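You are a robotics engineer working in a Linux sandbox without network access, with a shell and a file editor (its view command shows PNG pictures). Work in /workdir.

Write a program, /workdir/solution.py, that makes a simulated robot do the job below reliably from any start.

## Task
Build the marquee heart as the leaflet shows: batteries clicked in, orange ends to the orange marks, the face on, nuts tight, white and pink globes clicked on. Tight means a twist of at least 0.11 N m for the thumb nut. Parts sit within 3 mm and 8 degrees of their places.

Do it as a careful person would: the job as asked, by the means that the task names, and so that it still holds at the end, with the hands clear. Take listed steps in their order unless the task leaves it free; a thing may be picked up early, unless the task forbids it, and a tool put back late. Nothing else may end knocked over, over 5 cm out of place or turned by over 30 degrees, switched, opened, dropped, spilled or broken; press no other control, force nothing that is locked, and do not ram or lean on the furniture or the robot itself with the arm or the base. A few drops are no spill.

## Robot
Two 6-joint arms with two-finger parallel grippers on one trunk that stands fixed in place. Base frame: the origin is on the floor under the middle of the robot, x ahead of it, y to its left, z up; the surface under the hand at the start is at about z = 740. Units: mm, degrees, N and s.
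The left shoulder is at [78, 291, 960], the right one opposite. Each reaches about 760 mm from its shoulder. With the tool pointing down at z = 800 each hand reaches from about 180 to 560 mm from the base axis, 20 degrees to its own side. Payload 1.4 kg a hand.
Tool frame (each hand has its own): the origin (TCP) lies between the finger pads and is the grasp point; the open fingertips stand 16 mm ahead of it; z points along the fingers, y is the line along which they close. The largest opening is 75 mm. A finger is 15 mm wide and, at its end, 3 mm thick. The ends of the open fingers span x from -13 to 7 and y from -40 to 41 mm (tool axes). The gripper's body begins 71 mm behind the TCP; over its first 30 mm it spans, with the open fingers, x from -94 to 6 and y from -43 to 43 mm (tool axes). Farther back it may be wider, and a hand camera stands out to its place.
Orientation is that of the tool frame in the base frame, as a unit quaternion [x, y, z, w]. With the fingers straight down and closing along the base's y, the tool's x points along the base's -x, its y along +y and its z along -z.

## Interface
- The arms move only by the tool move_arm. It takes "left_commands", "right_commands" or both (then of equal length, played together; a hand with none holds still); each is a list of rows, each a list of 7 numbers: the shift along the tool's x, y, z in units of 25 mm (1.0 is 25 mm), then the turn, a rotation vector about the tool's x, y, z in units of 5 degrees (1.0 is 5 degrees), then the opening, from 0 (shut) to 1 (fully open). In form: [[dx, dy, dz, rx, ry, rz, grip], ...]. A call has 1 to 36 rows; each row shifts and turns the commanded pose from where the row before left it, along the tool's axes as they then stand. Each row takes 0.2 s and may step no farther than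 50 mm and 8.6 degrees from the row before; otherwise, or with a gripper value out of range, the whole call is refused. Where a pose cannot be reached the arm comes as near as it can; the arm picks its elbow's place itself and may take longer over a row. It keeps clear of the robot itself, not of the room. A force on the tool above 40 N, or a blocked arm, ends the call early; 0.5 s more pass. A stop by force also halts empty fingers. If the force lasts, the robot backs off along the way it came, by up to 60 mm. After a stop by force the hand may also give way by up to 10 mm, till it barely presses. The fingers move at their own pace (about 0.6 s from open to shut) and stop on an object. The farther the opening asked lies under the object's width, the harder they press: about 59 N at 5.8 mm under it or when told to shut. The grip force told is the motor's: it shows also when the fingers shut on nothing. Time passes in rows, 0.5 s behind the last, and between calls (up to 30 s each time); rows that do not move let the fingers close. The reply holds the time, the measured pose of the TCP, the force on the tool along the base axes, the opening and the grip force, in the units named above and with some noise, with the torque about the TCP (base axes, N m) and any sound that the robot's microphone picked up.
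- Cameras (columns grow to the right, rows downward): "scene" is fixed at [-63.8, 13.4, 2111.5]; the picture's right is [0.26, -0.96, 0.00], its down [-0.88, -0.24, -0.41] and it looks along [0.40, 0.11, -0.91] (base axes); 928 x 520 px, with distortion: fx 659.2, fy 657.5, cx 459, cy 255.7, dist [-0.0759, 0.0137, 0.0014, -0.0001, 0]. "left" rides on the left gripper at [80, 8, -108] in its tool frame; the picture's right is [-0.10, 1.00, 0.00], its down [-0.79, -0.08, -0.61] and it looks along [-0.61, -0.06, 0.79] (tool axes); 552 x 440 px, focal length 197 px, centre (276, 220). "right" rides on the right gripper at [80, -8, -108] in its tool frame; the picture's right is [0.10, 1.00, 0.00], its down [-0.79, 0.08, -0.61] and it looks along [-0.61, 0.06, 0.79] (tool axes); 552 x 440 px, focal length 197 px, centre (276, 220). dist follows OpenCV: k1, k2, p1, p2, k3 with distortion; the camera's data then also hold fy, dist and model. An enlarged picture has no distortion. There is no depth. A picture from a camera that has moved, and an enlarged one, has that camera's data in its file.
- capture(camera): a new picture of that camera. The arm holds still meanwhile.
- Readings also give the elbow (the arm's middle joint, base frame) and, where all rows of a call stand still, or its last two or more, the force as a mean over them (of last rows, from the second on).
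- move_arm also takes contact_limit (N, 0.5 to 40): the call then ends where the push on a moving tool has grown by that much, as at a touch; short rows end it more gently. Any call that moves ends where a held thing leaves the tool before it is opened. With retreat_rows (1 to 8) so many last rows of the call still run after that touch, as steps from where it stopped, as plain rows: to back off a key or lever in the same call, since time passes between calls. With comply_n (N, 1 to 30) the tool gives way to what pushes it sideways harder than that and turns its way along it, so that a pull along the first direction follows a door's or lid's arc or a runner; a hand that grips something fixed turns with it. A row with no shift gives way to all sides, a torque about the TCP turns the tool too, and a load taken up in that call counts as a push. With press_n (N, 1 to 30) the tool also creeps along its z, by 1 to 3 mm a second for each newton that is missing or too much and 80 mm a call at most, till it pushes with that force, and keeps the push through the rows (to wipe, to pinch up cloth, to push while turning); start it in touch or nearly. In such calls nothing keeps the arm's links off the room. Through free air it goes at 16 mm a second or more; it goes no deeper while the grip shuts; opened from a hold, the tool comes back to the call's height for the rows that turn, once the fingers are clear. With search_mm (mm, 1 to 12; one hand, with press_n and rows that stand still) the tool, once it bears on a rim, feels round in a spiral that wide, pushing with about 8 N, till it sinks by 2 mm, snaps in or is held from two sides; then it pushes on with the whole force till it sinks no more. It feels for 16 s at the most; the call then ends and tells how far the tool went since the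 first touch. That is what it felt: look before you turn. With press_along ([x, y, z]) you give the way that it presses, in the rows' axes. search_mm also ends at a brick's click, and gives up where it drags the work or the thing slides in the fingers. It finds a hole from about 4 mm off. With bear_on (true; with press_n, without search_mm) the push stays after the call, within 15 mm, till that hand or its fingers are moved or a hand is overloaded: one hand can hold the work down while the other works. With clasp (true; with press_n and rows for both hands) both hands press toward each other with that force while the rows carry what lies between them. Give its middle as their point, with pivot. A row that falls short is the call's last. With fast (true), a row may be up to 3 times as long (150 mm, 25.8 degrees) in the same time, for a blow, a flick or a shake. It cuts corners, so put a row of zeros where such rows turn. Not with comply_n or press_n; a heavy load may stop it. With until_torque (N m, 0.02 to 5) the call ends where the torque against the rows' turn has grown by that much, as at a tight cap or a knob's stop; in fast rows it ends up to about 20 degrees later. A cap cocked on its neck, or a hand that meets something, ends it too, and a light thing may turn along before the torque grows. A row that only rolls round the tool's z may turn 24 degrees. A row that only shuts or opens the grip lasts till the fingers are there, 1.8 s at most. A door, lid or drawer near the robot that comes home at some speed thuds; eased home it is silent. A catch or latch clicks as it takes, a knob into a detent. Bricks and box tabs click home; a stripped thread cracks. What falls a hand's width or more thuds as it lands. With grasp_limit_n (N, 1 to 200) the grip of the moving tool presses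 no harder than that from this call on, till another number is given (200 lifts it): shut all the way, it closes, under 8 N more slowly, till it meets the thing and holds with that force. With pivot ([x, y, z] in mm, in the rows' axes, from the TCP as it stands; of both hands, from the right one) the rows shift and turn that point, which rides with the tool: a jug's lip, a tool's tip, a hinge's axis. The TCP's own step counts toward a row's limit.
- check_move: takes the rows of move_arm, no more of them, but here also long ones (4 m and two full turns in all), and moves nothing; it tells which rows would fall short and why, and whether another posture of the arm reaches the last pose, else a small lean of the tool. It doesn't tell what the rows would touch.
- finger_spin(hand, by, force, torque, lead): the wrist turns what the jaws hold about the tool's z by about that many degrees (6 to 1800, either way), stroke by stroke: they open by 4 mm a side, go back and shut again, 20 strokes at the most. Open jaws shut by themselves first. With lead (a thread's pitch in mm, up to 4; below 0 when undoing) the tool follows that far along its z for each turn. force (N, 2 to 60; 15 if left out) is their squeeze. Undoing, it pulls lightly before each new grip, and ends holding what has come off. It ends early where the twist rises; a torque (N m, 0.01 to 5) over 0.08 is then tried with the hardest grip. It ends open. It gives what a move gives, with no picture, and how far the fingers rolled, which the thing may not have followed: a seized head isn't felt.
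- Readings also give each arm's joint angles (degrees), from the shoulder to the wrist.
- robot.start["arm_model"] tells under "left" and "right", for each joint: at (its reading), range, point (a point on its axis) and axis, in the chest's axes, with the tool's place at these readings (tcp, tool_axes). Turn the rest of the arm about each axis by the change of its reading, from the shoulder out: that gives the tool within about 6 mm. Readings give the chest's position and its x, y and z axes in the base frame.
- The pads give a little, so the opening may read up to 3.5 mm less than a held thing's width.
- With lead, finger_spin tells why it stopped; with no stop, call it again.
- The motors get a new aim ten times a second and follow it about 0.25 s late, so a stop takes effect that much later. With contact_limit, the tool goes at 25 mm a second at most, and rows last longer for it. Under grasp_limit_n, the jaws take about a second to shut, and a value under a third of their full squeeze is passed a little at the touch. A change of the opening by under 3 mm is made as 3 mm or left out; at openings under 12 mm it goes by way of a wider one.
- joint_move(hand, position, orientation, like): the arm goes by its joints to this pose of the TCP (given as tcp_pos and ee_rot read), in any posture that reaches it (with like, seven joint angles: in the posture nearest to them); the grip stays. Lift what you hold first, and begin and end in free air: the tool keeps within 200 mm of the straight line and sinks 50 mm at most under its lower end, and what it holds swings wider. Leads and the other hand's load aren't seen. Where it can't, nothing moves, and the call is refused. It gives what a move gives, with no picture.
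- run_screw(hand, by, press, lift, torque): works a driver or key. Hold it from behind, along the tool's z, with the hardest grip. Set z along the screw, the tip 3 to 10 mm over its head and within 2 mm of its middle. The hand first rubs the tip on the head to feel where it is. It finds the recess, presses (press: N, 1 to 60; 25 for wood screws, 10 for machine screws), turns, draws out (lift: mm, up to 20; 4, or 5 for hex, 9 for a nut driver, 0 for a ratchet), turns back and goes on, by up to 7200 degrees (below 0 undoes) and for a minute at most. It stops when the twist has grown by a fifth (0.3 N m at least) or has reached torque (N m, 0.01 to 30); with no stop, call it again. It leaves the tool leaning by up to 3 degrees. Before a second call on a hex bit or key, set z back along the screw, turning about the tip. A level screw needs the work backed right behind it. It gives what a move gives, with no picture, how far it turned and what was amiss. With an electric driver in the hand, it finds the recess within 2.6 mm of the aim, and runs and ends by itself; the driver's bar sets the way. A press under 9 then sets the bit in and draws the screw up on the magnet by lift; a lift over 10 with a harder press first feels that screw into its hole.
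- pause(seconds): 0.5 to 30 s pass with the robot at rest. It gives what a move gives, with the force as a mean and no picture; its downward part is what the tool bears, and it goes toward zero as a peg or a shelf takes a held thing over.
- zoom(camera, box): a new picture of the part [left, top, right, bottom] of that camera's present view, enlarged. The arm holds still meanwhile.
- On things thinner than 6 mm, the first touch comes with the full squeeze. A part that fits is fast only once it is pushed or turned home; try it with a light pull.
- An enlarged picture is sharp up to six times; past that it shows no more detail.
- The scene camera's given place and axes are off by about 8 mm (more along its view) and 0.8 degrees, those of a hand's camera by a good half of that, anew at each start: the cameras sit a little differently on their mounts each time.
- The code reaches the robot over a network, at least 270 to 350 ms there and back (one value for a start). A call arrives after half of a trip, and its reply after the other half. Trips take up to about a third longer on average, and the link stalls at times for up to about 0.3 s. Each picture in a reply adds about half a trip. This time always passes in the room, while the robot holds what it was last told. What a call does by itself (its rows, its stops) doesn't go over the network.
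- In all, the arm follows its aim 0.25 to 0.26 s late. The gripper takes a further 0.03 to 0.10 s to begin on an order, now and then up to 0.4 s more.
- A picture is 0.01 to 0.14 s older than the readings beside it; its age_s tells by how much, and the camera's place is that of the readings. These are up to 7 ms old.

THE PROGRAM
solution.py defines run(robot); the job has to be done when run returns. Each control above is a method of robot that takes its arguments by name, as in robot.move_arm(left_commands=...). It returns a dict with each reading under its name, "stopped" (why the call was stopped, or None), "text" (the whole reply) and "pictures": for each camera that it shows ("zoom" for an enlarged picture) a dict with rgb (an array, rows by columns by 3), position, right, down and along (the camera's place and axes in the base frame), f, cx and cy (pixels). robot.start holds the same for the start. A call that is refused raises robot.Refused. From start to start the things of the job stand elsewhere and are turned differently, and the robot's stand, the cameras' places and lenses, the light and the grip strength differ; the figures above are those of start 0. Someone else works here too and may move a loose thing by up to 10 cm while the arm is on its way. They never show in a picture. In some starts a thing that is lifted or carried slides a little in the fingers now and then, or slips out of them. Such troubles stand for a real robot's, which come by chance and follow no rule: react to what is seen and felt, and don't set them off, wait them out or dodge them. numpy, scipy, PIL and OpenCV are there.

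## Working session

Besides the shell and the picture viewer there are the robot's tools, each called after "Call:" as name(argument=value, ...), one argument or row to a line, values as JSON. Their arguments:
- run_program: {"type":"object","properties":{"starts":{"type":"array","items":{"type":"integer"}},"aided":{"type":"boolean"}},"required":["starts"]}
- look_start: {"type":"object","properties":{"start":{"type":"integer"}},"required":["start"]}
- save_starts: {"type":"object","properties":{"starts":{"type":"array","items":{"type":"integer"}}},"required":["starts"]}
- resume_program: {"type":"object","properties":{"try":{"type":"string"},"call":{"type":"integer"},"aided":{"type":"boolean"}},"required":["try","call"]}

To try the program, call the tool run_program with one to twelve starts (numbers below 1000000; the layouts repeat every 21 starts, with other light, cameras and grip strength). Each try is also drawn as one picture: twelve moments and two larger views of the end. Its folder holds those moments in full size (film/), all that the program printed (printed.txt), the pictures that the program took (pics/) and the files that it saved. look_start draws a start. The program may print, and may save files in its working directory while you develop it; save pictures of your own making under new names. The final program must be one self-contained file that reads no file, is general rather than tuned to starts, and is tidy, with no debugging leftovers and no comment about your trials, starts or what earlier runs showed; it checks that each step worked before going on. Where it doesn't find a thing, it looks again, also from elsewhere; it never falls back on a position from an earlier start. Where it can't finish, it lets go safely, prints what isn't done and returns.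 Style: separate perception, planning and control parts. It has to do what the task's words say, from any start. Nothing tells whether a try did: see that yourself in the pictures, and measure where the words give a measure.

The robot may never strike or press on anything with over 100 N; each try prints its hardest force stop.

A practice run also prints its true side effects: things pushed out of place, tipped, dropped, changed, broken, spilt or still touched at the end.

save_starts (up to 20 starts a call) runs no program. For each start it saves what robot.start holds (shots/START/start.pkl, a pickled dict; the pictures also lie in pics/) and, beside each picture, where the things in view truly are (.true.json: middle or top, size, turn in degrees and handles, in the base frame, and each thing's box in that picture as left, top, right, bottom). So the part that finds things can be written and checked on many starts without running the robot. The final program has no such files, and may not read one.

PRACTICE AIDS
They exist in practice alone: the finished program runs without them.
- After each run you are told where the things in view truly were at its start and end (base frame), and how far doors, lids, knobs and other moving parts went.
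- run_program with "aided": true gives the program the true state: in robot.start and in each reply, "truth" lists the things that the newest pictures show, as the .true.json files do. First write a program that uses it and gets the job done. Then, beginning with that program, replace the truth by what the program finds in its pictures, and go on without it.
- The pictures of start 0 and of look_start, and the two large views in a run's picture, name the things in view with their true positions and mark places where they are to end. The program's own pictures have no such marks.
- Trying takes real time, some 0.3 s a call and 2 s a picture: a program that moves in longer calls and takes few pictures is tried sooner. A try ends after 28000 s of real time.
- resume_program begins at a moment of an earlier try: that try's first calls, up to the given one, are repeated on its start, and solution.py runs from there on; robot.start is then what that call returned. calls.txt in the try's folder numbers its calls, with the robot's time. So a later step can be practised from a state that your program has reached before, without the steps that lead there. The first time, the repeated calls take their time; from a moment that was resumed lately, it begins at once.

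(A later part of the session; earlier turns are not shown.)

View /tmp/m0.png

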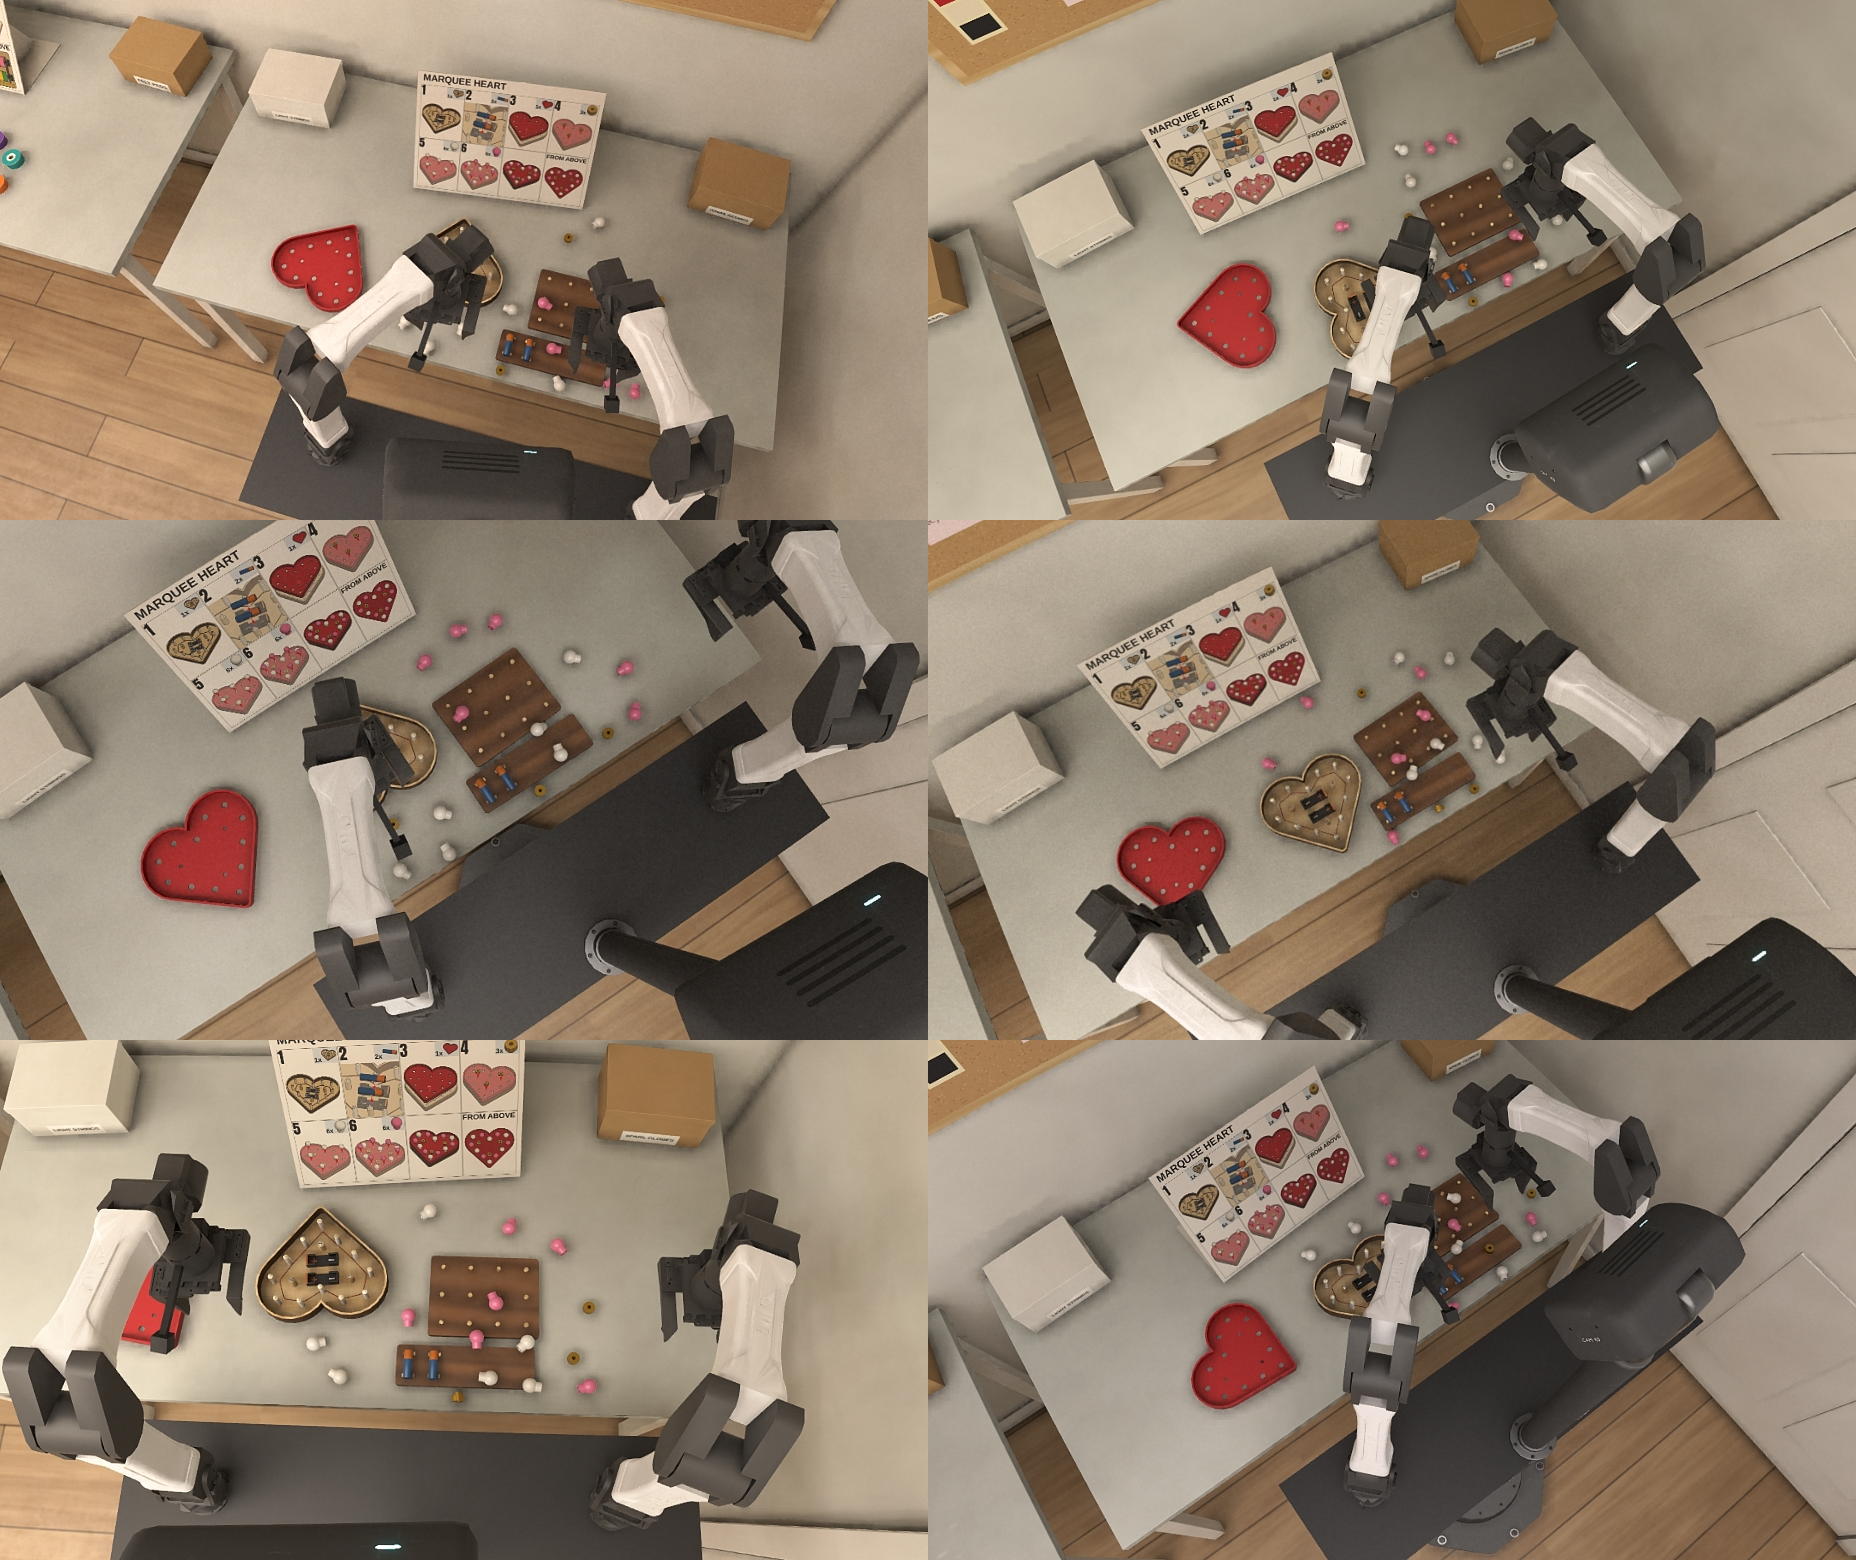

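View /tmp/m6.png

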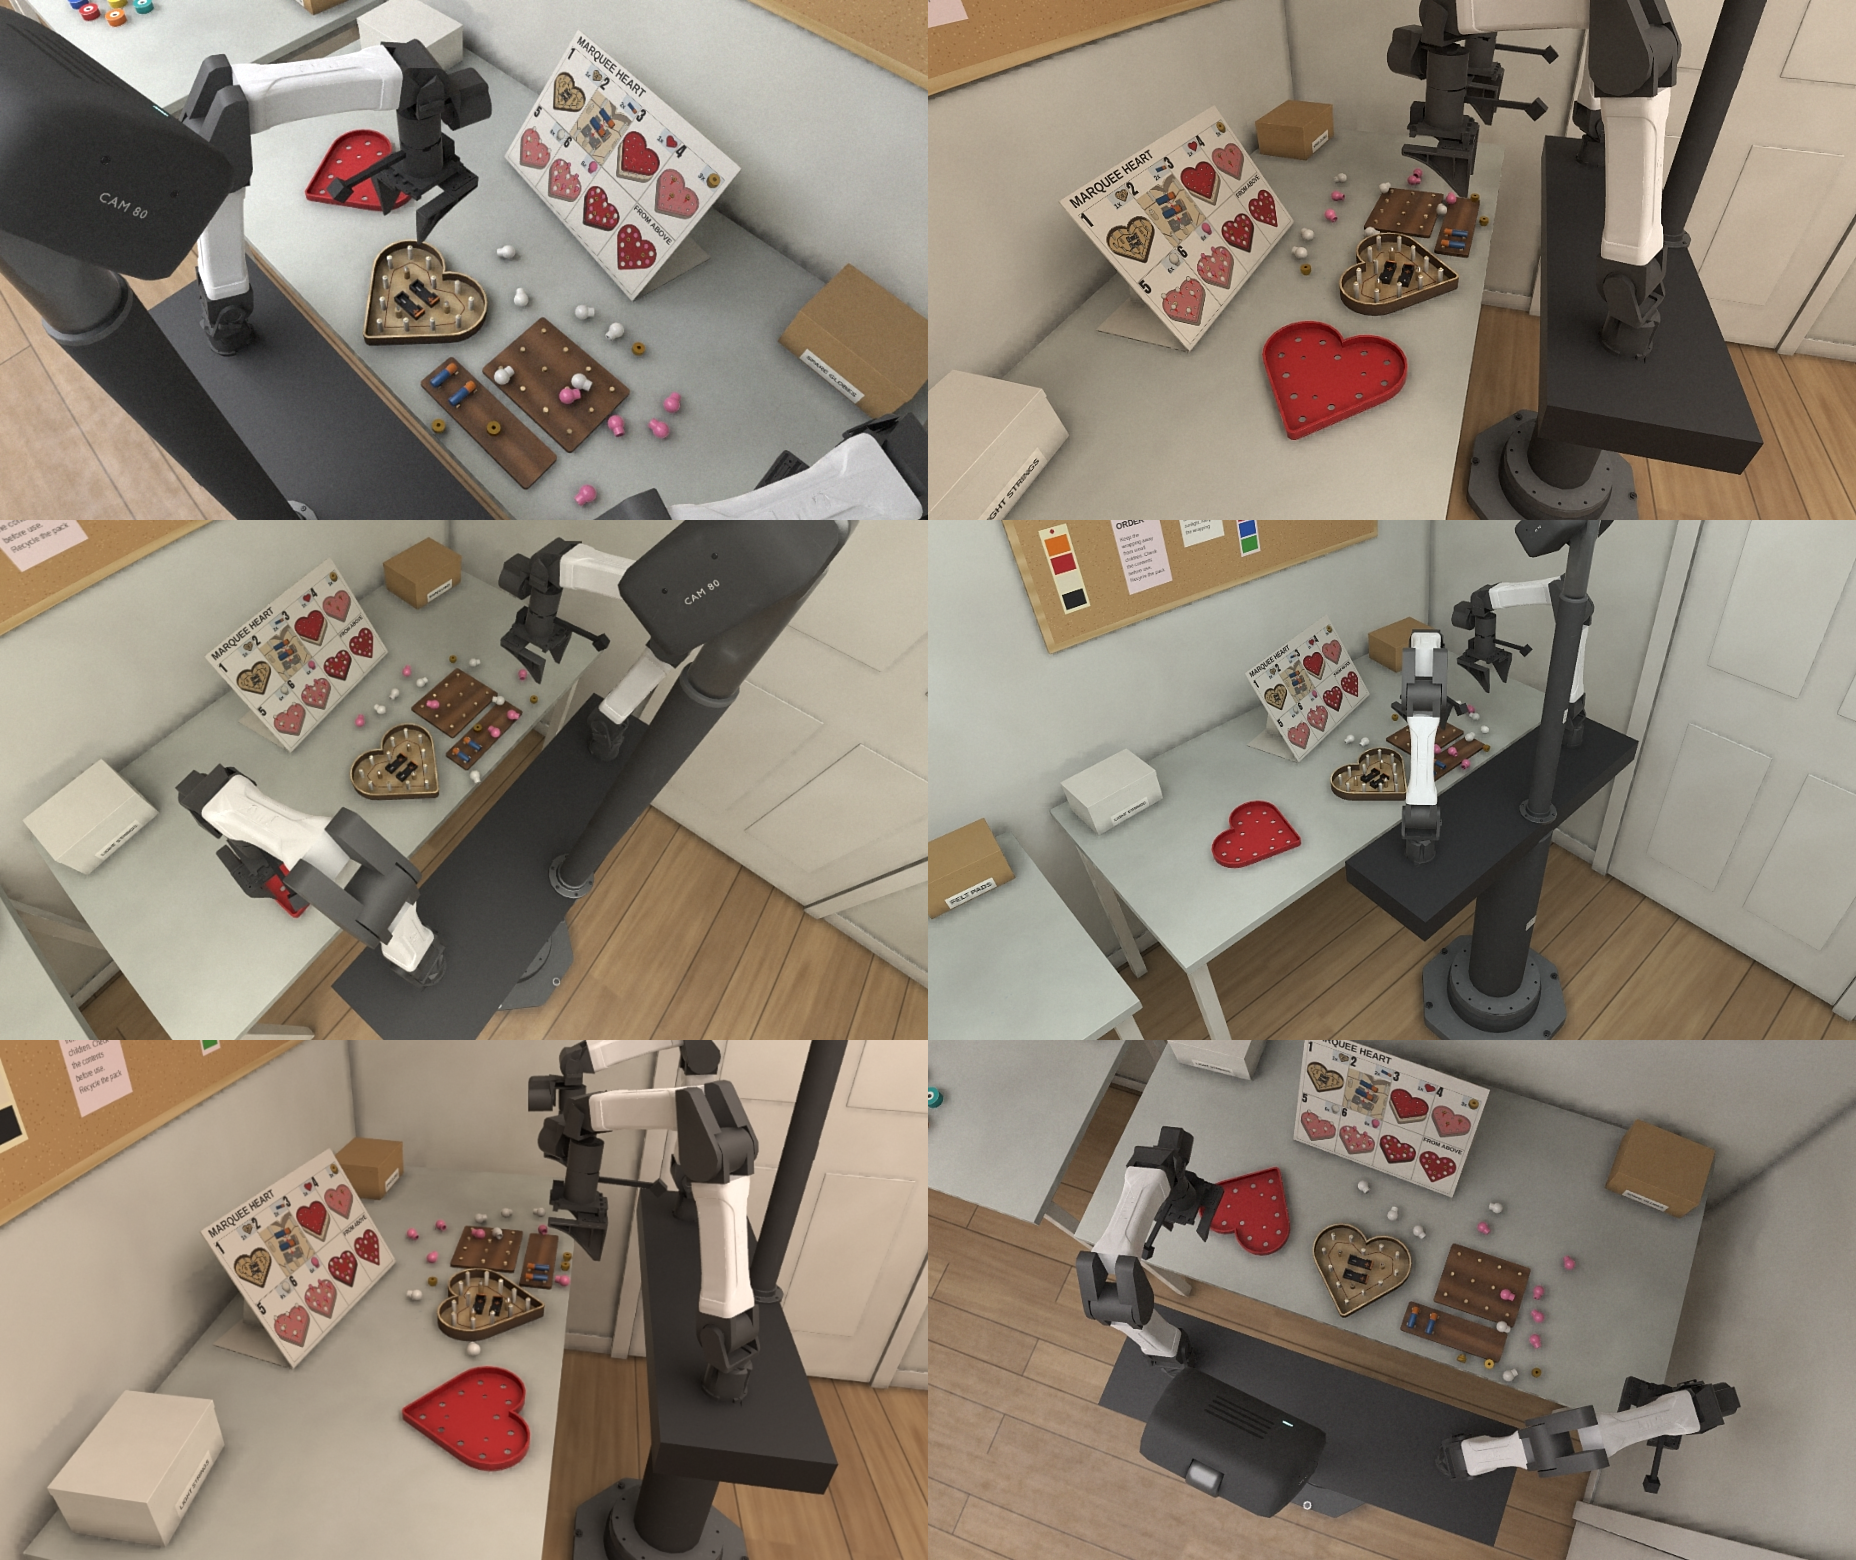

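View /tmp/m12.png

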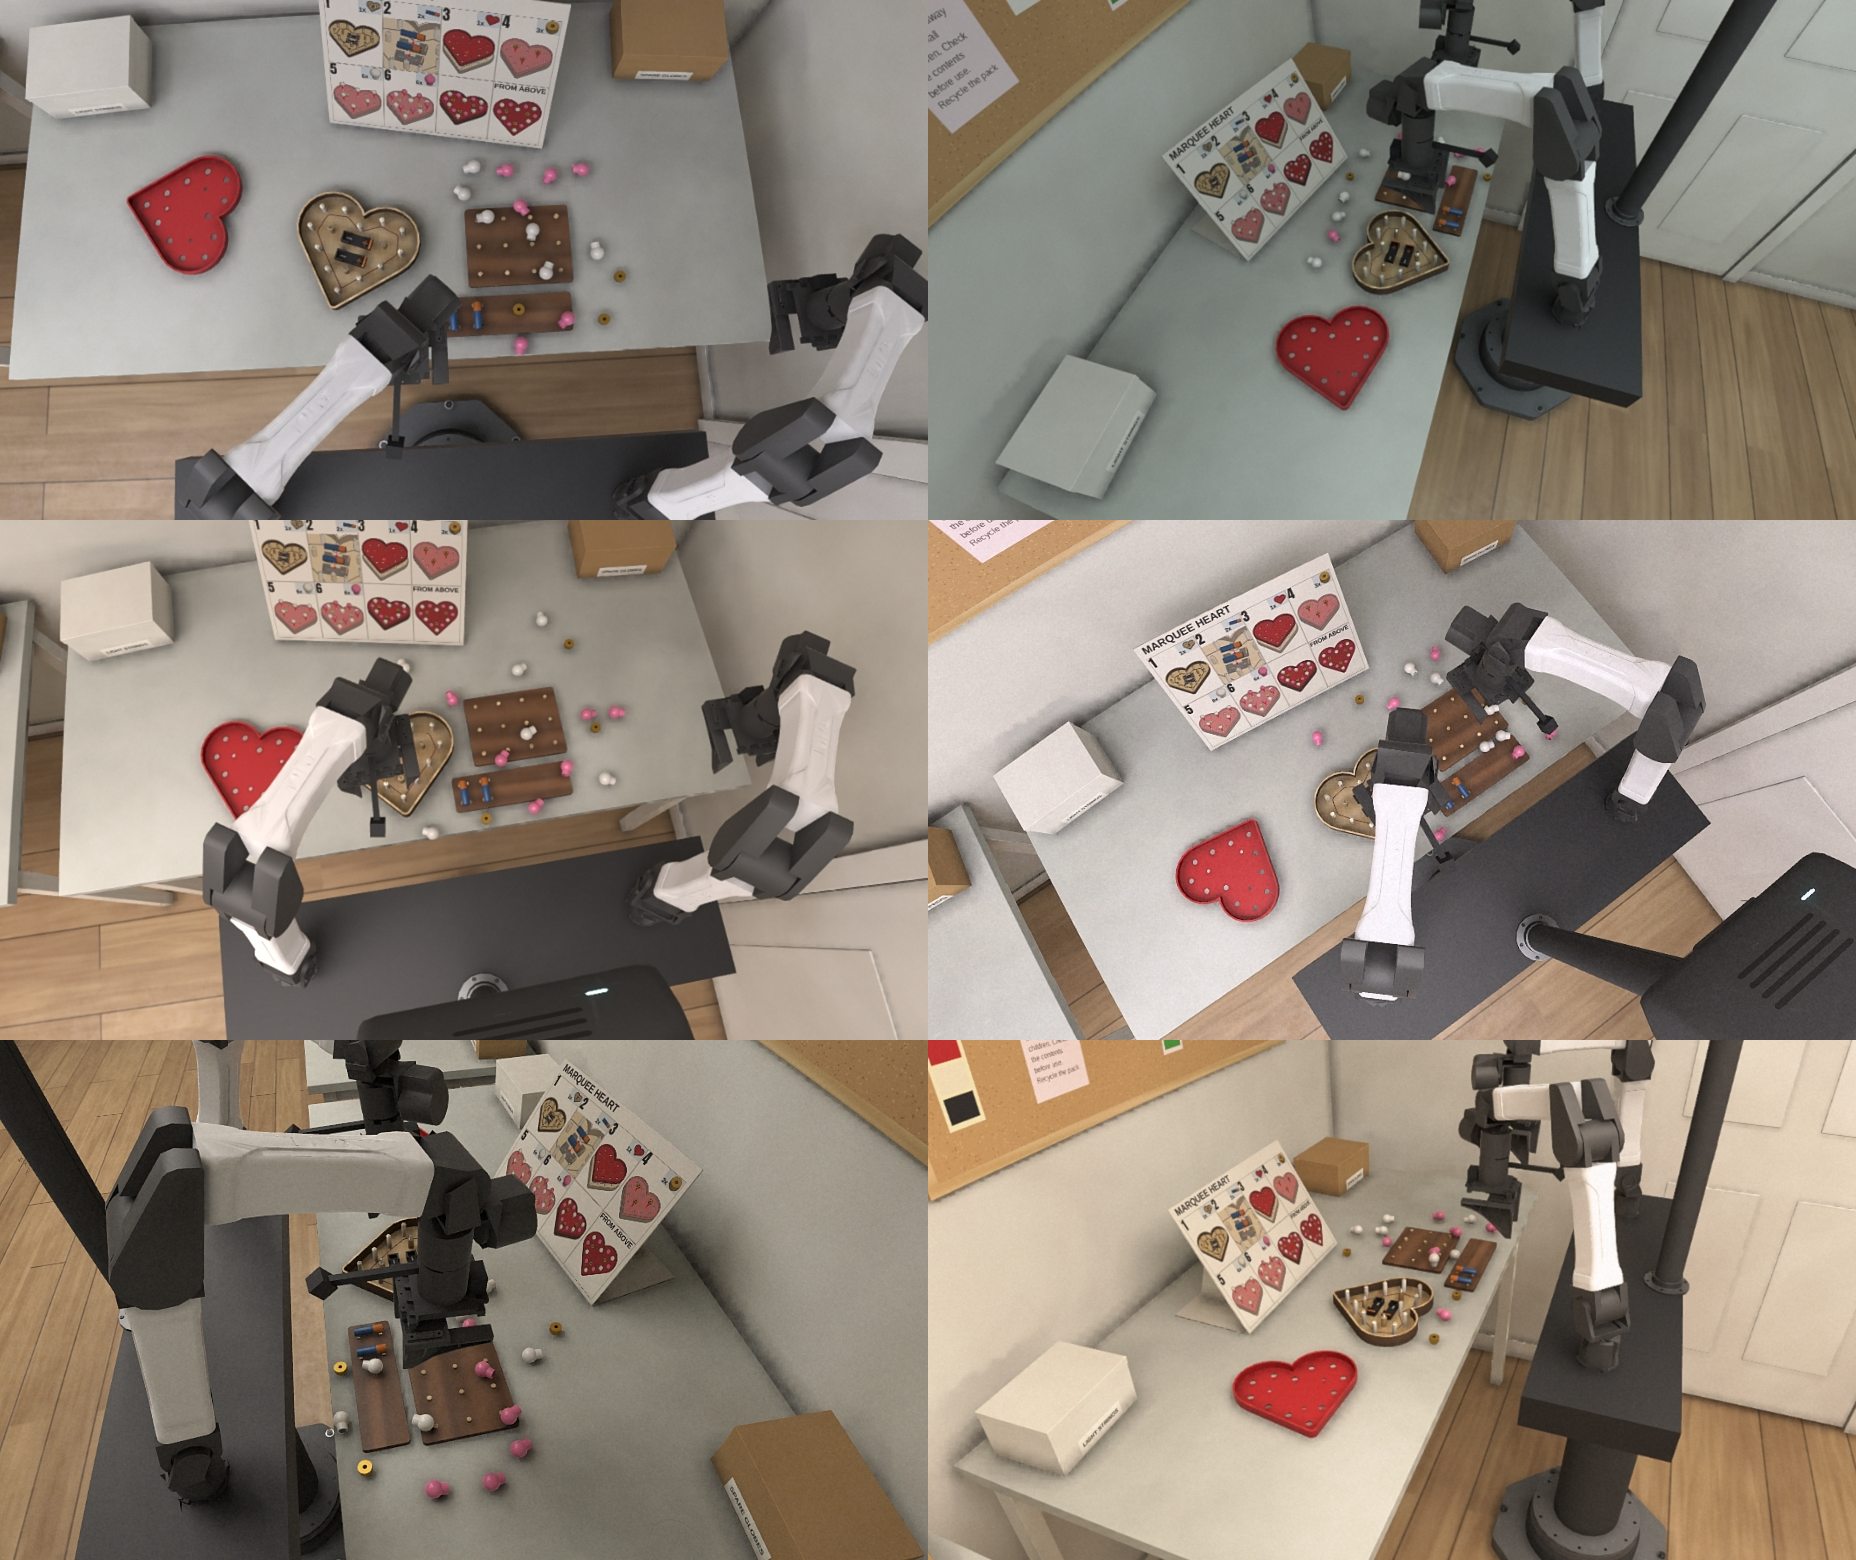

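```bash
cd /workdir && cat > solution.py <<'EOF'
import numpy as np, json
from PIL import Image
def run(robot):
    print(json.dumps(robot.start.get('truth')))
    def z(name, cam, box):
        r=robot.zoom(camera=cam, box=box)
        p=r['pictures']['zoom']
        print(name, {k:(v if k!='rgb' else v.shape) for k,v in p.items()})
        print(r['text'][:100], [t['name'] for t in r.get('truth',[])])
        Image.fromarray(p['rgb']).save(name+'.png')
    z('leaf1','scene',[325,0,445,80])
    z('leaf2','scene',[440,0,570,85])
    z('leaf3','scene',[325,60,445,140])
    z('leaf4','scene',[435,70,555,150])
    z('box','scene',[285,180,435,315])
    z('bat','scene',[325,220,385,280])
    z('face','scene',[115,145,255,285])
    z('tray','scene',[440,190,640,360])
EOF
python3 - <<'EOF'
import json
for s in range(21):
    th={}
    for c in ('scene','left','right'):
        for t in json.load(open(f'/workdir/shots/{s}/pics/000_{c}.true.json'))['things']:
            th[(t['name'],tuple(t['centre']))]=t
    print(s, [(t['name'][:5],t['centre'],t['yaw'],t['tilt']) for t in th.values() if 'globe' not in t['name']])
    g=[t for t in th.values() if 'globe' in t['name']]
    print('   ',len(g),[ (int(t['centre'][0]),int(t['centre'][1]),int(t['centre'][2]),t['tilt']) for t in g])
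EOF
```

```text
0 [('heart', [556.0, 187.0, 758.0], 93.0, 0), ('red h', [478.0, 476.0, 749.0], 71.0, 0), ('batte', [386.0, 19.0, 755.0], 0.0, 10), ('batte', [386.0, -25.0, 755.0], 0.0, 10)]
    12 [(335, 189, 752, 75), (493, -180, 760, 91), (470, 33, 752, 75), (401, -79, 760, 91), (396, 126, 752, 75), (421, -294, 752, 91), (330, -107, 752, 91), (362, -216, 752, 96), (377, 256, 752, 91), (356, -269, 752, 91), (742, -119, 752, 91), (500, -37, 759, 76)]
1 [('heart', [377.0, 100.0, 758.0], -5.0, 0), ('red h', [492.0, 399.0, 749.0], 161.0, 0), ('batte', [336.0, -81.0, 755.0], 0.0, 10), ('batte', [336.0, -125.0, 755.0], 0.0, 10)]
    12 [(595, -119, 751, 77), (455, -357, 752, 75), (527, -346, 752, 75), (648, -259, 752, 75), (676, -139, 752, 91), (282, -201, 752, 91), (279, -285, 752, 91), (567, 75, 752, 91), (356, -374, 752, 91), (650, -200, 752, 91), (413, -78, 752, 91), (363, -268, 760, 91)]
2 [('heart', [471.0, 162.0, 758.0], 88.0, 0), ('red h', [445.0, 503.0, 749.0], -81.0, 0), ('batte', [286.0, 19.0, 755.0], 0.0, 10), ('batte', [286.0, -25.0, 755.0], 0.0, 10)]
    12 [(329, -126, 755, 56), (339, -334, 752, 75), (294, 107, 752, 75), (430, -21, 760, 90), (245, 224, 752, 75), (259, -298, 752, 91), (411, -260, 752, 91), (554, -19, 752, 91), (228, 136, 752, 91), (550, -177, 752, 91), (270, -133, 760, 91), (573, -107, 752, 91)]
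3 [('heart', [465.0, 140.0, 758.0], -90.0, 0), ('red h', [515.0, 477.0, 749.0], -109.0, 0), ('batte', [386.0, 19.0, 755.0], 0.0, 10), ('batte', [386.0, -25.0, 755.0], 0.0, 10)]
    12 [(629, -310, 752, 75), (706, 39, 752, 75), (361, -271, 752, 75), (477, -68, 759, 77), (431, -77, 758, 94), (535, -175, 760, 91), (693, -205, 752, 91), (634, -229, 752, 91), (419, -248, 751, 76), (619, 187, 752, 91), (460, -162, 760, 91), (331, 34, 752, 91)]
4 [('heart', [468.0, 185.0, 758.0], 96.0, 0), ('red h', [386.0, 503.0, 749.0], -51.0, 0), ('batte', [286.0, 19.0, 755.0], 0.0, 10), ('batte', [286.0, -25.0, 755.0], 0.0, 10)]
    12 [(265, -120, 760, 91), (370, 23, 752, 75), (318, 183, 752, 75), (550, -155, 752, 75), (254, -194, 760, 91), (514, -244, 752, 91), (261, 137, 752, 91), (333, -98, 759, 78), (329, -184, 756, 90), (402, -129, 760, 91), (575, -3, 752, 91), (256, -290, 752, 91)]
5 [('heart', [415.0, 40.0, 758.0], -90.0, 0), ('red h', [444.0, 350.0, 749.0], -47.0, 0), ('batte', [336.0, -81.0, 755.0], 0.0, 10), ('batte', [336.0, -125.0, 755.0], 0.0, 10)]
    12 [(564, -16, 752, 75), (340, -360, 752, 75), (569, 108, 752, 75), (662, -195, 752, 91), (295, -343, 752, 91), (431, -201, 760, 91), (274, -215, 752, 91), (638, -269, 752, 91), (383, -172, 757, 97), (587, -115, 752, 91), (487, -246, 760, 91), (275, -70, 752, 91)]
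6 [('heart', [340.0, 213.0, 758.0], -88.0, 0), ('red h', [456.0, 530.0, 749.0], -102.0, 0), ('batte', [286.0, 69.0, 755.0], 0.0, 10), ('batte', [286.0, 25.0, 755.0], 0.0, 10)]
    12 [(555, -70, 752, 75), (307, -216, 752, 75), (541, 177, 752, 75), (405, -96, 760, 91), (436, -94, 760, 91), (518, -218, 752, 91), (487, 88, 752, 91), (245, -229, 752, 91), (354, 1, 760, 91), (424, -179, 752, 91), (546, -8, 752, 91), (468, -229, 752, 91)]
7 [('heart', [415.0, 90.0, 758.0], -90.0, 0), ('red h', [474.0, 373.0, 749.0], 175.0, 0), ('batte', [336.0, -31.0, 755.0], 0.0, 10), ('batte', [336.0, -75.0, 755.0], 0.0, 10)]
    12 [(513, -37, 751, 76), (624, -86, 752, 75), (663, -269, 752, 75), (367, -216, 760, 91), (535, -231, 760, 91), (477, -305, 751, 76), (382, -167, 756, 86), (475, -345, 752, 91), (646, 3, 752, 91), (639, -175, 752, 91), (636, 71, 752, 91), (367, -313, 752, 91)]
8 [('heart', [415.0, -10.0, 758.0], -90.0, 0), ('red h', [424.0, 329.0, 749.0], -132.0, 0), ('batte', [336.0, -131.0, 755.0], 0.0, 10), ('batte', [336.0, -175.0, 755.0], 0.0, 10)]
    12 [(271, -106, 752, 74), (315, -238, 760, 91), (513, -401, 752, 75), (310, -313, 760, 91), (605, -168, 752, 75), (379, -455, 752, 91), (370, -329, 760, 91), (494, -204, 760, 91), (595, -105, 752, 91), (636, -251, 752, 91), (576, -247, 752, 91), (608, -42, 752, 91)]
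9 [('heart', [411.0, 94.0, 758.0], -89.0, 0), ('red h', [466.0, 457.0, 749.0], -59.0, 0), ('batte', [336.0, -31.0, 755.0], 0.0, 10), ('batte', [336.0, -75.0, 755.0], 0.0, 10)]
    12 [(349, -304, 752, 75), (338, -141, 760, 91), (611, 20, 752, 75), (383, -120, 756, 89), (568, -2, 752, 75), (280, -129, 752, 91), (350, -234, 760, 91), (466, -197, 759, 76), (416, -339, 752, 91), (625, -260, 752, 91), (507, -352, 752, 91), (452, -361, 752, 91)]
10 [('heart', [465.0, -10.0, 758.0], -90.0, 0), ('red h', [464.0, 318.0, 749.0], 100.0, 0), ('batte', [386.0, -131.0, 755.0], 0.0, 10), ('batte', [386.0, -175.0, 755.0], 0.0, 10)]
    12 [(480, 143, 752, 75), (545, -298, 760, 91), (499, -309, 760, 91), (709, -281, 752, 75), (494, -442, 752, 75), (327, -134, 752, 91), (557, -396, 752, 91), (635, -178, 752, 91), (408, -460, 752, 91), (391, -363, 753, 103), (635, -15, 752, 91), (649, -339, 752, 91)]
11 [('heart', [391.0, 27.0, 758.0], -88.0, 0), ('red h', [476.0, 320.0, 749.0], 78.0, 0), ('batte', [336.0, -131.0, 755.0], 0.0, 10), ('batte', [336.0, -175.0, 755.0], 0.0, 10)]
    12 [(538, -78, 752, 75), (433, -403, 752, 75), (381, -334, 754, 62), (582, -439, 752, 75), (658, -234, 752, 91), (489, -389, 752, 91), (281, -381, 752, 91), (598, -221, 752, 91), (603, 84, 752, 91), (456, -321, 760, 91), (560, -5, 752, 91), (375, -415, 752, 91)]
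12 [('heart', [512.0, 153.0, 758.0], -110.0, 0), ('red h', [618.0, 483.0, 749.0], 166.0, 0), ('batte', [386.0, -31.0, 755.0], 0.0, 10), ('batte', [386.0, -75.0, 755.0], 0.0, 10)]
    12 [(672, -81, 752, 75), (663, -146, 752, 75), (537, -186, 760, 91), (647, -230, 752, 75), (569, -101, 761, 96), (369, -236, 760, 91), (461, -207, 760, 91), (585, -169, 760, 91), (621, -60, 752, 91), (327, -150, 752, 91), (495, -305, 752, 91), (658, -291, 752, 91)]
13 [('heart', [415.0, 190.0, 758.0], -90.0, 0), ('red h', [476.0, 479.0, 749.0], -150.0, 0), ('batte', [336.0, 69.0, 755.0], 0.0, 10), ('batte', [336.0, 25.0, 755.0], 0.0, 10)]
    12 [(486, -55, 760, 91), (594, 187, 752, 75), (606, 125, 752, 75), (538, -218, 752, 75), (614, 61, 752, 91), (363, -72, 760, 91), (424, -224, 752, 91), (362, -197, 752, 91), (606, 274, 752, 91), (312, -220, 752, 91), (620, -115, 752, 91), (400, -110, 759, 76)]
14 [('heart', [415.0, 90.0, 758.0], -90.0, 0), ('red h', [449.0, 392.0, 749.0], -106.0, 0), ('batte', [336.0, -31.0, 755.0], 0.0, 10), ('batte', [336.0, -75.0, 755.0], 0.0, 10)]
    12 [(702, -267, 752, 75), (352, -245, 760, 91), (318, -323, 752, 75), (286, -168, 752, 92), (588, -193, 752, 75), (464, -317, 751, 76), (634, 52, 752, 91), (458, -377, 752, 91), (439, -182, 760, 91), (544, -40, 754, 121), (267, 47, 752, 91), (393, -118, 760, 91)]
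15 [('heart', [368.0, 107.0, 758.0], -91.0, 0), ('red h', [430.0, 435.0, 749.0], 34.0, 0), ('batte', [286.0, -31.0, 755.0], 0.0, 10), ('batte', [286.0, -75.0, 755.0], 0.0, 10)]
    12 [(395, -242, 760, 91), (228, 26, 752, 75), (330, -180, 756, 83), (538, -65, 752, 75), (329, -226, 756, 92), (568, 126, 752, 75), (489, -329, 752, 91), (271, -325, 752, 91), (530, -185, 752, 91), (277, -230, 760, 91), (586, -149, 752, 91), (584, -220, 752, 91)]
16 [('heart', [360.0, 118.0, 758.0], -88.0, 0), ('red h', [442.0, 508.0, 749.0], 163.0, 0), ('batte', [286.0, -31.0, 755.0], 0.0, 10), ('batte', [286.0, -75.0, 755.0], 0.0, 10)]
    12 [(454, -31, 754, 121), (425, -337, 752, 75), (346, -229, 760, 91), (345, -331, 752, 75), (284, -111, 760, 91), (477, -246, 760, 91), (545, -141, 752, 91), (478, -298, 752, 91), (224, -197, 752, 91), (459, -158, 760, 91), (512, 26, 752, 91), (457, -68, 760, 91)]
17 [('heart', [527.0, 134.0, 758.0], 90.0, 0), ('red h', [556.0, 447.0, 749.0], -141.0, 0), ('batte', [386.0, -31.0, 755.0], 0.0, 10), ('batte', [386.0, -75.0, 755.0], 0.0, 10)]
    12 [(468, -83, 764, 0), (460, -247, 760, 90), (448, -344, 752, 75), (481, -123, 760, 91), (713, -181, 752, 75), (535, -338, 752, 75), (658, -269, 752, 91), (615, -149, 752, 75), (433, -146, 751, 74), (382, 114, 752, 91), (649, -199, 752, 91), (382, -315, 752, 91)]
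18 [('heart', [415.0, 90.0, 758.0], -90.0, 0), ('red h', [449.0, 427.0, 749.0], -90.0, 0), ('batte', [346.0, -24.0, 755.0], -1.0, 10), ('batte', [345.0, -68.0, 755.0], -1.0, 10)]
    12 [(370, 274, 752, 75), (349, -131, 760, 91), (519, -317, 752, 75), (452, -300, 752, 75), (558, -17, 752, 91), (624, -160, 752, 91), (571, 193, 752, 91), (387, -206, 758, 81), (659, -211, 752, 91), (581, 78, 752, 91), (584, -98, 752, 91), (482, -214, 760, 91)]
19 [('heart', [431.0, 168.0, 758.0], -82.0, 0), ('red h', [523.0, 504.0, 749.0], 138.0, 0), ('batte', [336.0, 19.0, 755.0], 0.0, 10), ('batte', [336.0, -25.0, 755.0], 0.0, 10)]
    12 [(561, -9, 752, 75), (480, -267, 752, 75), (429, -248, 752, 75), (343, -171, 760, 91), (616, -31, 752, 91), (284, -85, 751, 76), (356, -250, 752, 91), (600, -140, 751, 76), (637, -100, 752, 91), (631, 132, 752, 91), (456, -66, 760, 91), (461, -110, 760, 91)]
20 [('heart', [365.0, 140.0, 758.0], -90.0, 0), ('red h', [374.0, 466.0, 749.0], -85.0, 0), ('batte', [286.0, 19.0, 755.0], 0.0, 10), ('batte', [286.0, -25.0, 755.0], 0.0, 10)]
    12 [(230, 19, 752, 75), (581, -62, 752, 75), (227, -176, 752, 75), (591, -119, 752, 91), (380, -100, 760, 91), (584, 218, 752, 91), (428, -171, 760, 91), (334, -305, 752, 91), (556, 162, 752, 91), (482, -49, 760, 91), (366, -247, 752, 91), (550, -180, 752, 91)]
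```

Call:
run_program(
  starts=[12],
  aided=true,
)

```text
start 12: the program ran to its end; ended at 6 s after 8 calls; force stops 0; side effects: none; picture: runs/003_start12/film.png
truly, at the start (base frame, mm): heart back box middle [512.0, 153.0, 758.0], turned -110.0 degrees; red heart face middle [618.0, 483.0, 749.0], turned 166.0 degrees; white globe middle [672.0, -81.0, 752.0], turned 102.0 degrees; pink globe middle [663.0, -146.0, 752.0], turned 87.0 degrees; white globe middle [537.0, -186.0, 760.0], turned -14.0 degrees; pink globe middle [647.0, -230.0, 752.0], turned 139.0 degrees; white globe middle [569.0, -101.0, 761.0], turned -80.0 degrees; pink globe middle [369.0, -236.0, 760.0], turned -50.0 degrees; white globe middle [461.0, -207.0, 760.0], turned 156.0 degrees; pink globe middle [585.0, -169.0, 760.0], turned 34.0 degrees; white globe middle [621.0, -60.0, 752.0], turned -129.0 degrees; pink globe middle [327.0, -150.0, 752.0], turned -14.0 degrees; white globe middle [495.0, -305.0, 752.0], turned -172.0 degrees; pink globe middle [658.0, -291.0, 752.0], turned -99.0 degrees; battery middle [386.0, -31.0, 755.0], turned 0.0 degrees; battery middle [386.0, -75.0, 755.0], turned 0.0 degrees
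truly, at the end (base frame, mm): heart back box middle [512.0, 153.0, 758.0], turned -110.0 degrees; red heart face middle [618.0, 483.0, 749.0], turned 166.0 degrees; white globe middle [672.0, -81.0, 752.0], turned 102.0 degrees; pink globe middle [663.0, -146.0, 752.0], turned 87.0 degrees; white globe middle [537.0, -186.0, 760.0], turned -14.0 degrees; pink globe middle [647.0, -230.0, 752.0], turned 139.0 degrees; white globe middle [569.0, -101.0, 761.0], turned -80.0 degrees; pink globe middle [369.0, -236.0, 760.0], turned -50.0 degrees; white globe middle [461.0, -207.0, 760.0], turned 156.0 degrees; pink globe middle [585.0, -169.0, 760.0], turned 34.0 degrees; white globe middle [621.0, -60.0, 752.0], turned -129.0 degrees; pink globe middle [327.0, -150.0, 752.0], turned -14.0 degrees; white globe middle [495.0, -305.0, 752.0], turned -172.0 degrees; pink globe middle [658.0, -291.0, 752.0], turned -99.0 degrees; battery middle [386.0, -31.0, 755.0], turned 0.0 degrees; battery middle [386.0, -75.0, 755.0], turned 0.0 degrees
9.8, 'cx': 233.3, 'cy': 1193.2, 'age_s': 0.029, 'rgb': (518, 928, 3)}
6.35 times; it has an f, cx and cy of its own ['heart back box', 'red heart face', 'white globe', 'pink globe', 'white globe', 'pink globe', 'white globe', 'pink globe', 'white globe', 'pink globe', 'white globe', 'pink globe', 'white globe', 'pink globe', 'battery', 'battery']
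box {'position': array([ 249.4,  -24.1, 1955. ]), 'right': array([-0.044, -0.999,  0.   ]), 'down': array([-0.9744,  0.0429, -0.2207]), 'along': array([ 0.2205, -0.0097, -0.9753]), 'f': 2481.3, 'cx': 842.9, 'cy': 291.1, 'age_s': 0.039, 'rgb': (518, 928, 3)}
3.81 times; it has an f, cx and cy of its own ['heart back box', 'red heart face', 'white globe', 'pink globe', 'white globe', 'pink globe', 'white globe', 'pink globe', 'white globe', 'pink globe', 'white globe', 'pink globe', 'white globe', 'pink globe', 'battery', 'battery']
bat {'position': array([ 249.4,  -24.1, 1955. ]), 'right': array([-0.044, -0.999,  0.   ]), 'down': array([-0.9744,  0.0429, -0.2207]), 'along': array([ 0.2205, -0.0097, -0.9753]), 'f': 5597.1, 'cx': 1359.2, 'cy': 309.0, 'age_s': 0.036, 'rgb': (518, 928, 3)}
8.58 times; it has an f, cx and cy of its own ['heart back box', 'red heart face', 'white globe', 'pink globe', 'white globe', 'pink globe', 'white globe', 'pink globe', 'white globe', 'pink globe', 'white globe', 'pink globe', 'white globe', 'pink globe', 'battery', 'battery']
face {'position': array([ 249.4,  -24.1, 1955. ]), 'right': array([-0.044, -0.999,  0.   ]), 'down': array([-0.9744,  0.0429, -0.2207]), 'along': array([ 0.2205, -0.0097, -0.9753]), 'f': 2352.4, 'cx': 1470.1, 'cy': 410.9, 'age_s': 0.03, 'rgb': (518, 928, 3)}
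3.61 times; it has an f, cx and cy of its own ['heart back box', 'red heart face', 'white globe', 'pink globe', 'white globe', 'pink globe', 'white globe', 'pink globe', 'white globe', 'pink globe', 'white globe', 'pink globe', 'white globe', 'pink globe', 'battery', 'battery']
tray {'position': array([ 249.4,  -24.1, 1955. ]), 'right': array([-0.044, -0.999,  0.   ]), 'down': array([-0.9744,  0.0429, -0.2207]), 'along': array([ 0.2205, -0.0097, -0.9753]), 'f': 1969.4, 'cx': 217.2, 'cy': 200.4, 'age_s': 0.037, 'rgb': (518, 928, 3)}
3.02 times; it has an f, cx and cy of its own ['heart back box', 'red heart face', 'white globe', 'pink globe', 'white globe', 'pink globe', 'white globe', 'pink globe', 'white globe', 'pink globe', 'white globe', 'pink globe', 'white globe', 'pink globe', 'battery', 'battery']
```

```bash
cd /workdir && ls runs runs/003_start12 runs/003_start12/* && head -c 1500 runs/003_start12/printed.txt; cat runs/003_start12/calls.txt; mkdir -p tools; cat > tools/mont.py <<'EOF'
import sys
from PIL import Image
# usage: mont.py out cols scale files...
out,cols,scale=sys.argv[1],int(sys.argv[2]),float(sys.argv[3])
ims=[Image.open(f).convert('RGB') for f in sys.argv[4:]]
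ims=[i.resize((int(i.width*scale),int(i.height*scale)),Image.LANCZOS) for i in ims]
w=max(i.width for i in ims);h=max(i.height for i in ims)
rows=(len(ims)+cols-1)//cols
W=Image.new('RGB',(w*cols,h*rows))
for k,i in enumerate(ims): W.paste(i,((k%cols)*w,(k//cols)*h))
W.save(out)
EOF
```

```text
runs/003_start12/bat.png
runs/003_start12/box.png
runs/003_start12/calls.txt
runs/003_start12/face.png
runs/003_start12/film.png
runs/003_start12/leaf1.png
runs/003_start12/leaf2.png
runs/003_start12/leaf3.png
runs/003_start12/leaf4.png
runs/003_start12/printed.txt
runs/003_start12/solution.py
runs/003_start12/tray.png

runs:
003_start12

runs/003_start12:
bat.png
box.png
calls.txt
face.png
film
film.png
leaf1.png
leaf2.png
leaf3.png
leaf4.png
pics
printed.txt
solution.py
tray.png

runs/003_start12/film:
00_0s.png
01_0s.png
02_0s.png
03_6s.png
04_6s.png
05_6s.png
06_6s.png
07_6s.png
08_6s.png
09_6s.png
10_6s.png
11_6s.png

runs/003_start12/pics:
000_left.json
000_left.png
000_right.json
000_right.png
000_scene.json
000_scene.png
001_zoom.json
001_zoom.png
002_zoom.json
002_zoom.png
003_zoom.json
003_zoom.png
004_zoom.json
004_zoom.png
005_zoom.json
005_zoom.png
006_zoom.json
006_zoom.png
007_zoom.json
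007_zoom.png
008_zoom.json
008_zoom.png
[{"name": "heart back box", "centre": [512.0, 153.0, 758.0], "size": [236.0, 214.0, 37.0], "yaw": -110.0, "tilt": 0, "foot_top_z": [740.0, 777.0]}, {"name": "red heart face", "centre": [618.0, 483.0, 749.0], "size": [236.0, 214.0, 18.0], "yaw": 166.0, "tilt": 0, "foot_top_z": [740.0, 758.0]}, {"name": "white globe", "centre": [672.0, -81.0, 752.0], "size": [24.0, 24.0, 32.0], "yaw": 102.0, "tilt": 75, "foot_top_z": [736.0, 767.0]}, {"name": "pink globe", "centre": [663.0, -146.0, 752.0], "size": [24.0, 24.0, 32.0], "yaw": 87.0, "tilt": 75, "foot_top_z": [736.0, 767.0]}, {"name": "white globe", "centre": [537.0, -186.0, 760.0], "size": [24.0, 24.0, 32.0], "yaw": -14.0, "tilt": 91, "foot_top_z": [748.0, 773.0]}, {"name": "pink globe", "centre": [647.0, -230.0, 752.0], "size": [24.0, 24.0, 32.0], "yaw": 139.0, "tilt": 75, "foot_top_z": [736.0, 767.0]}, {"name": "white globe", "centre": [569.0, -101.0, 761.0], "size": [24.0, 24.0, 32.0], "yaw": -80.0, "tilt": 96, "foot_top_z": [747.0, 774.0]}, {"name": "pink globe", "centre": [369.0, -236.0, 760.0], "size": [24.0, 24.0, 32.0], "yaw": -50.0, "tilt": 91, "foot_top_z": [748.0, 773.0]}, {"name": "white globe", "centre": [461.0, -207.0, 760.0], "size": [24.0, 24.0, 32.0], "yaw": 156.0, "tilt": 91, "foot_top_z": [748.0, 773.0]}, {"name": "pink globe", "centre": [585.0, -169.0, 760.0], "size": [24.0, 24.0, 32.0], "yaw": 34.0, "tilt": 91, "foot_top_z": [748.0, 773.0]}, {"name": "white globe", "centre": [621.0, -60.0, 752.0], "size": [24.1 0.2 s zoom
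2 1.0 s zoom
3 1.8 s zoom
4 2.5 s zoom
5 3.3 s zoom
6 4.1 s zoom
7 4.9 s zoom
8 5.7 s zoom
```

```bash
cd /workdir/runs/003_start12 && python3 ../../tools/mont.py /tmp/a.png 2 1 leaf1.png leaf2.png leaf3.png leaf4.png && python3 ../../tools/mont.py /tmp/b.png 2 1 box.png bat.png face.png tray.png
```

```text
(no output)
```

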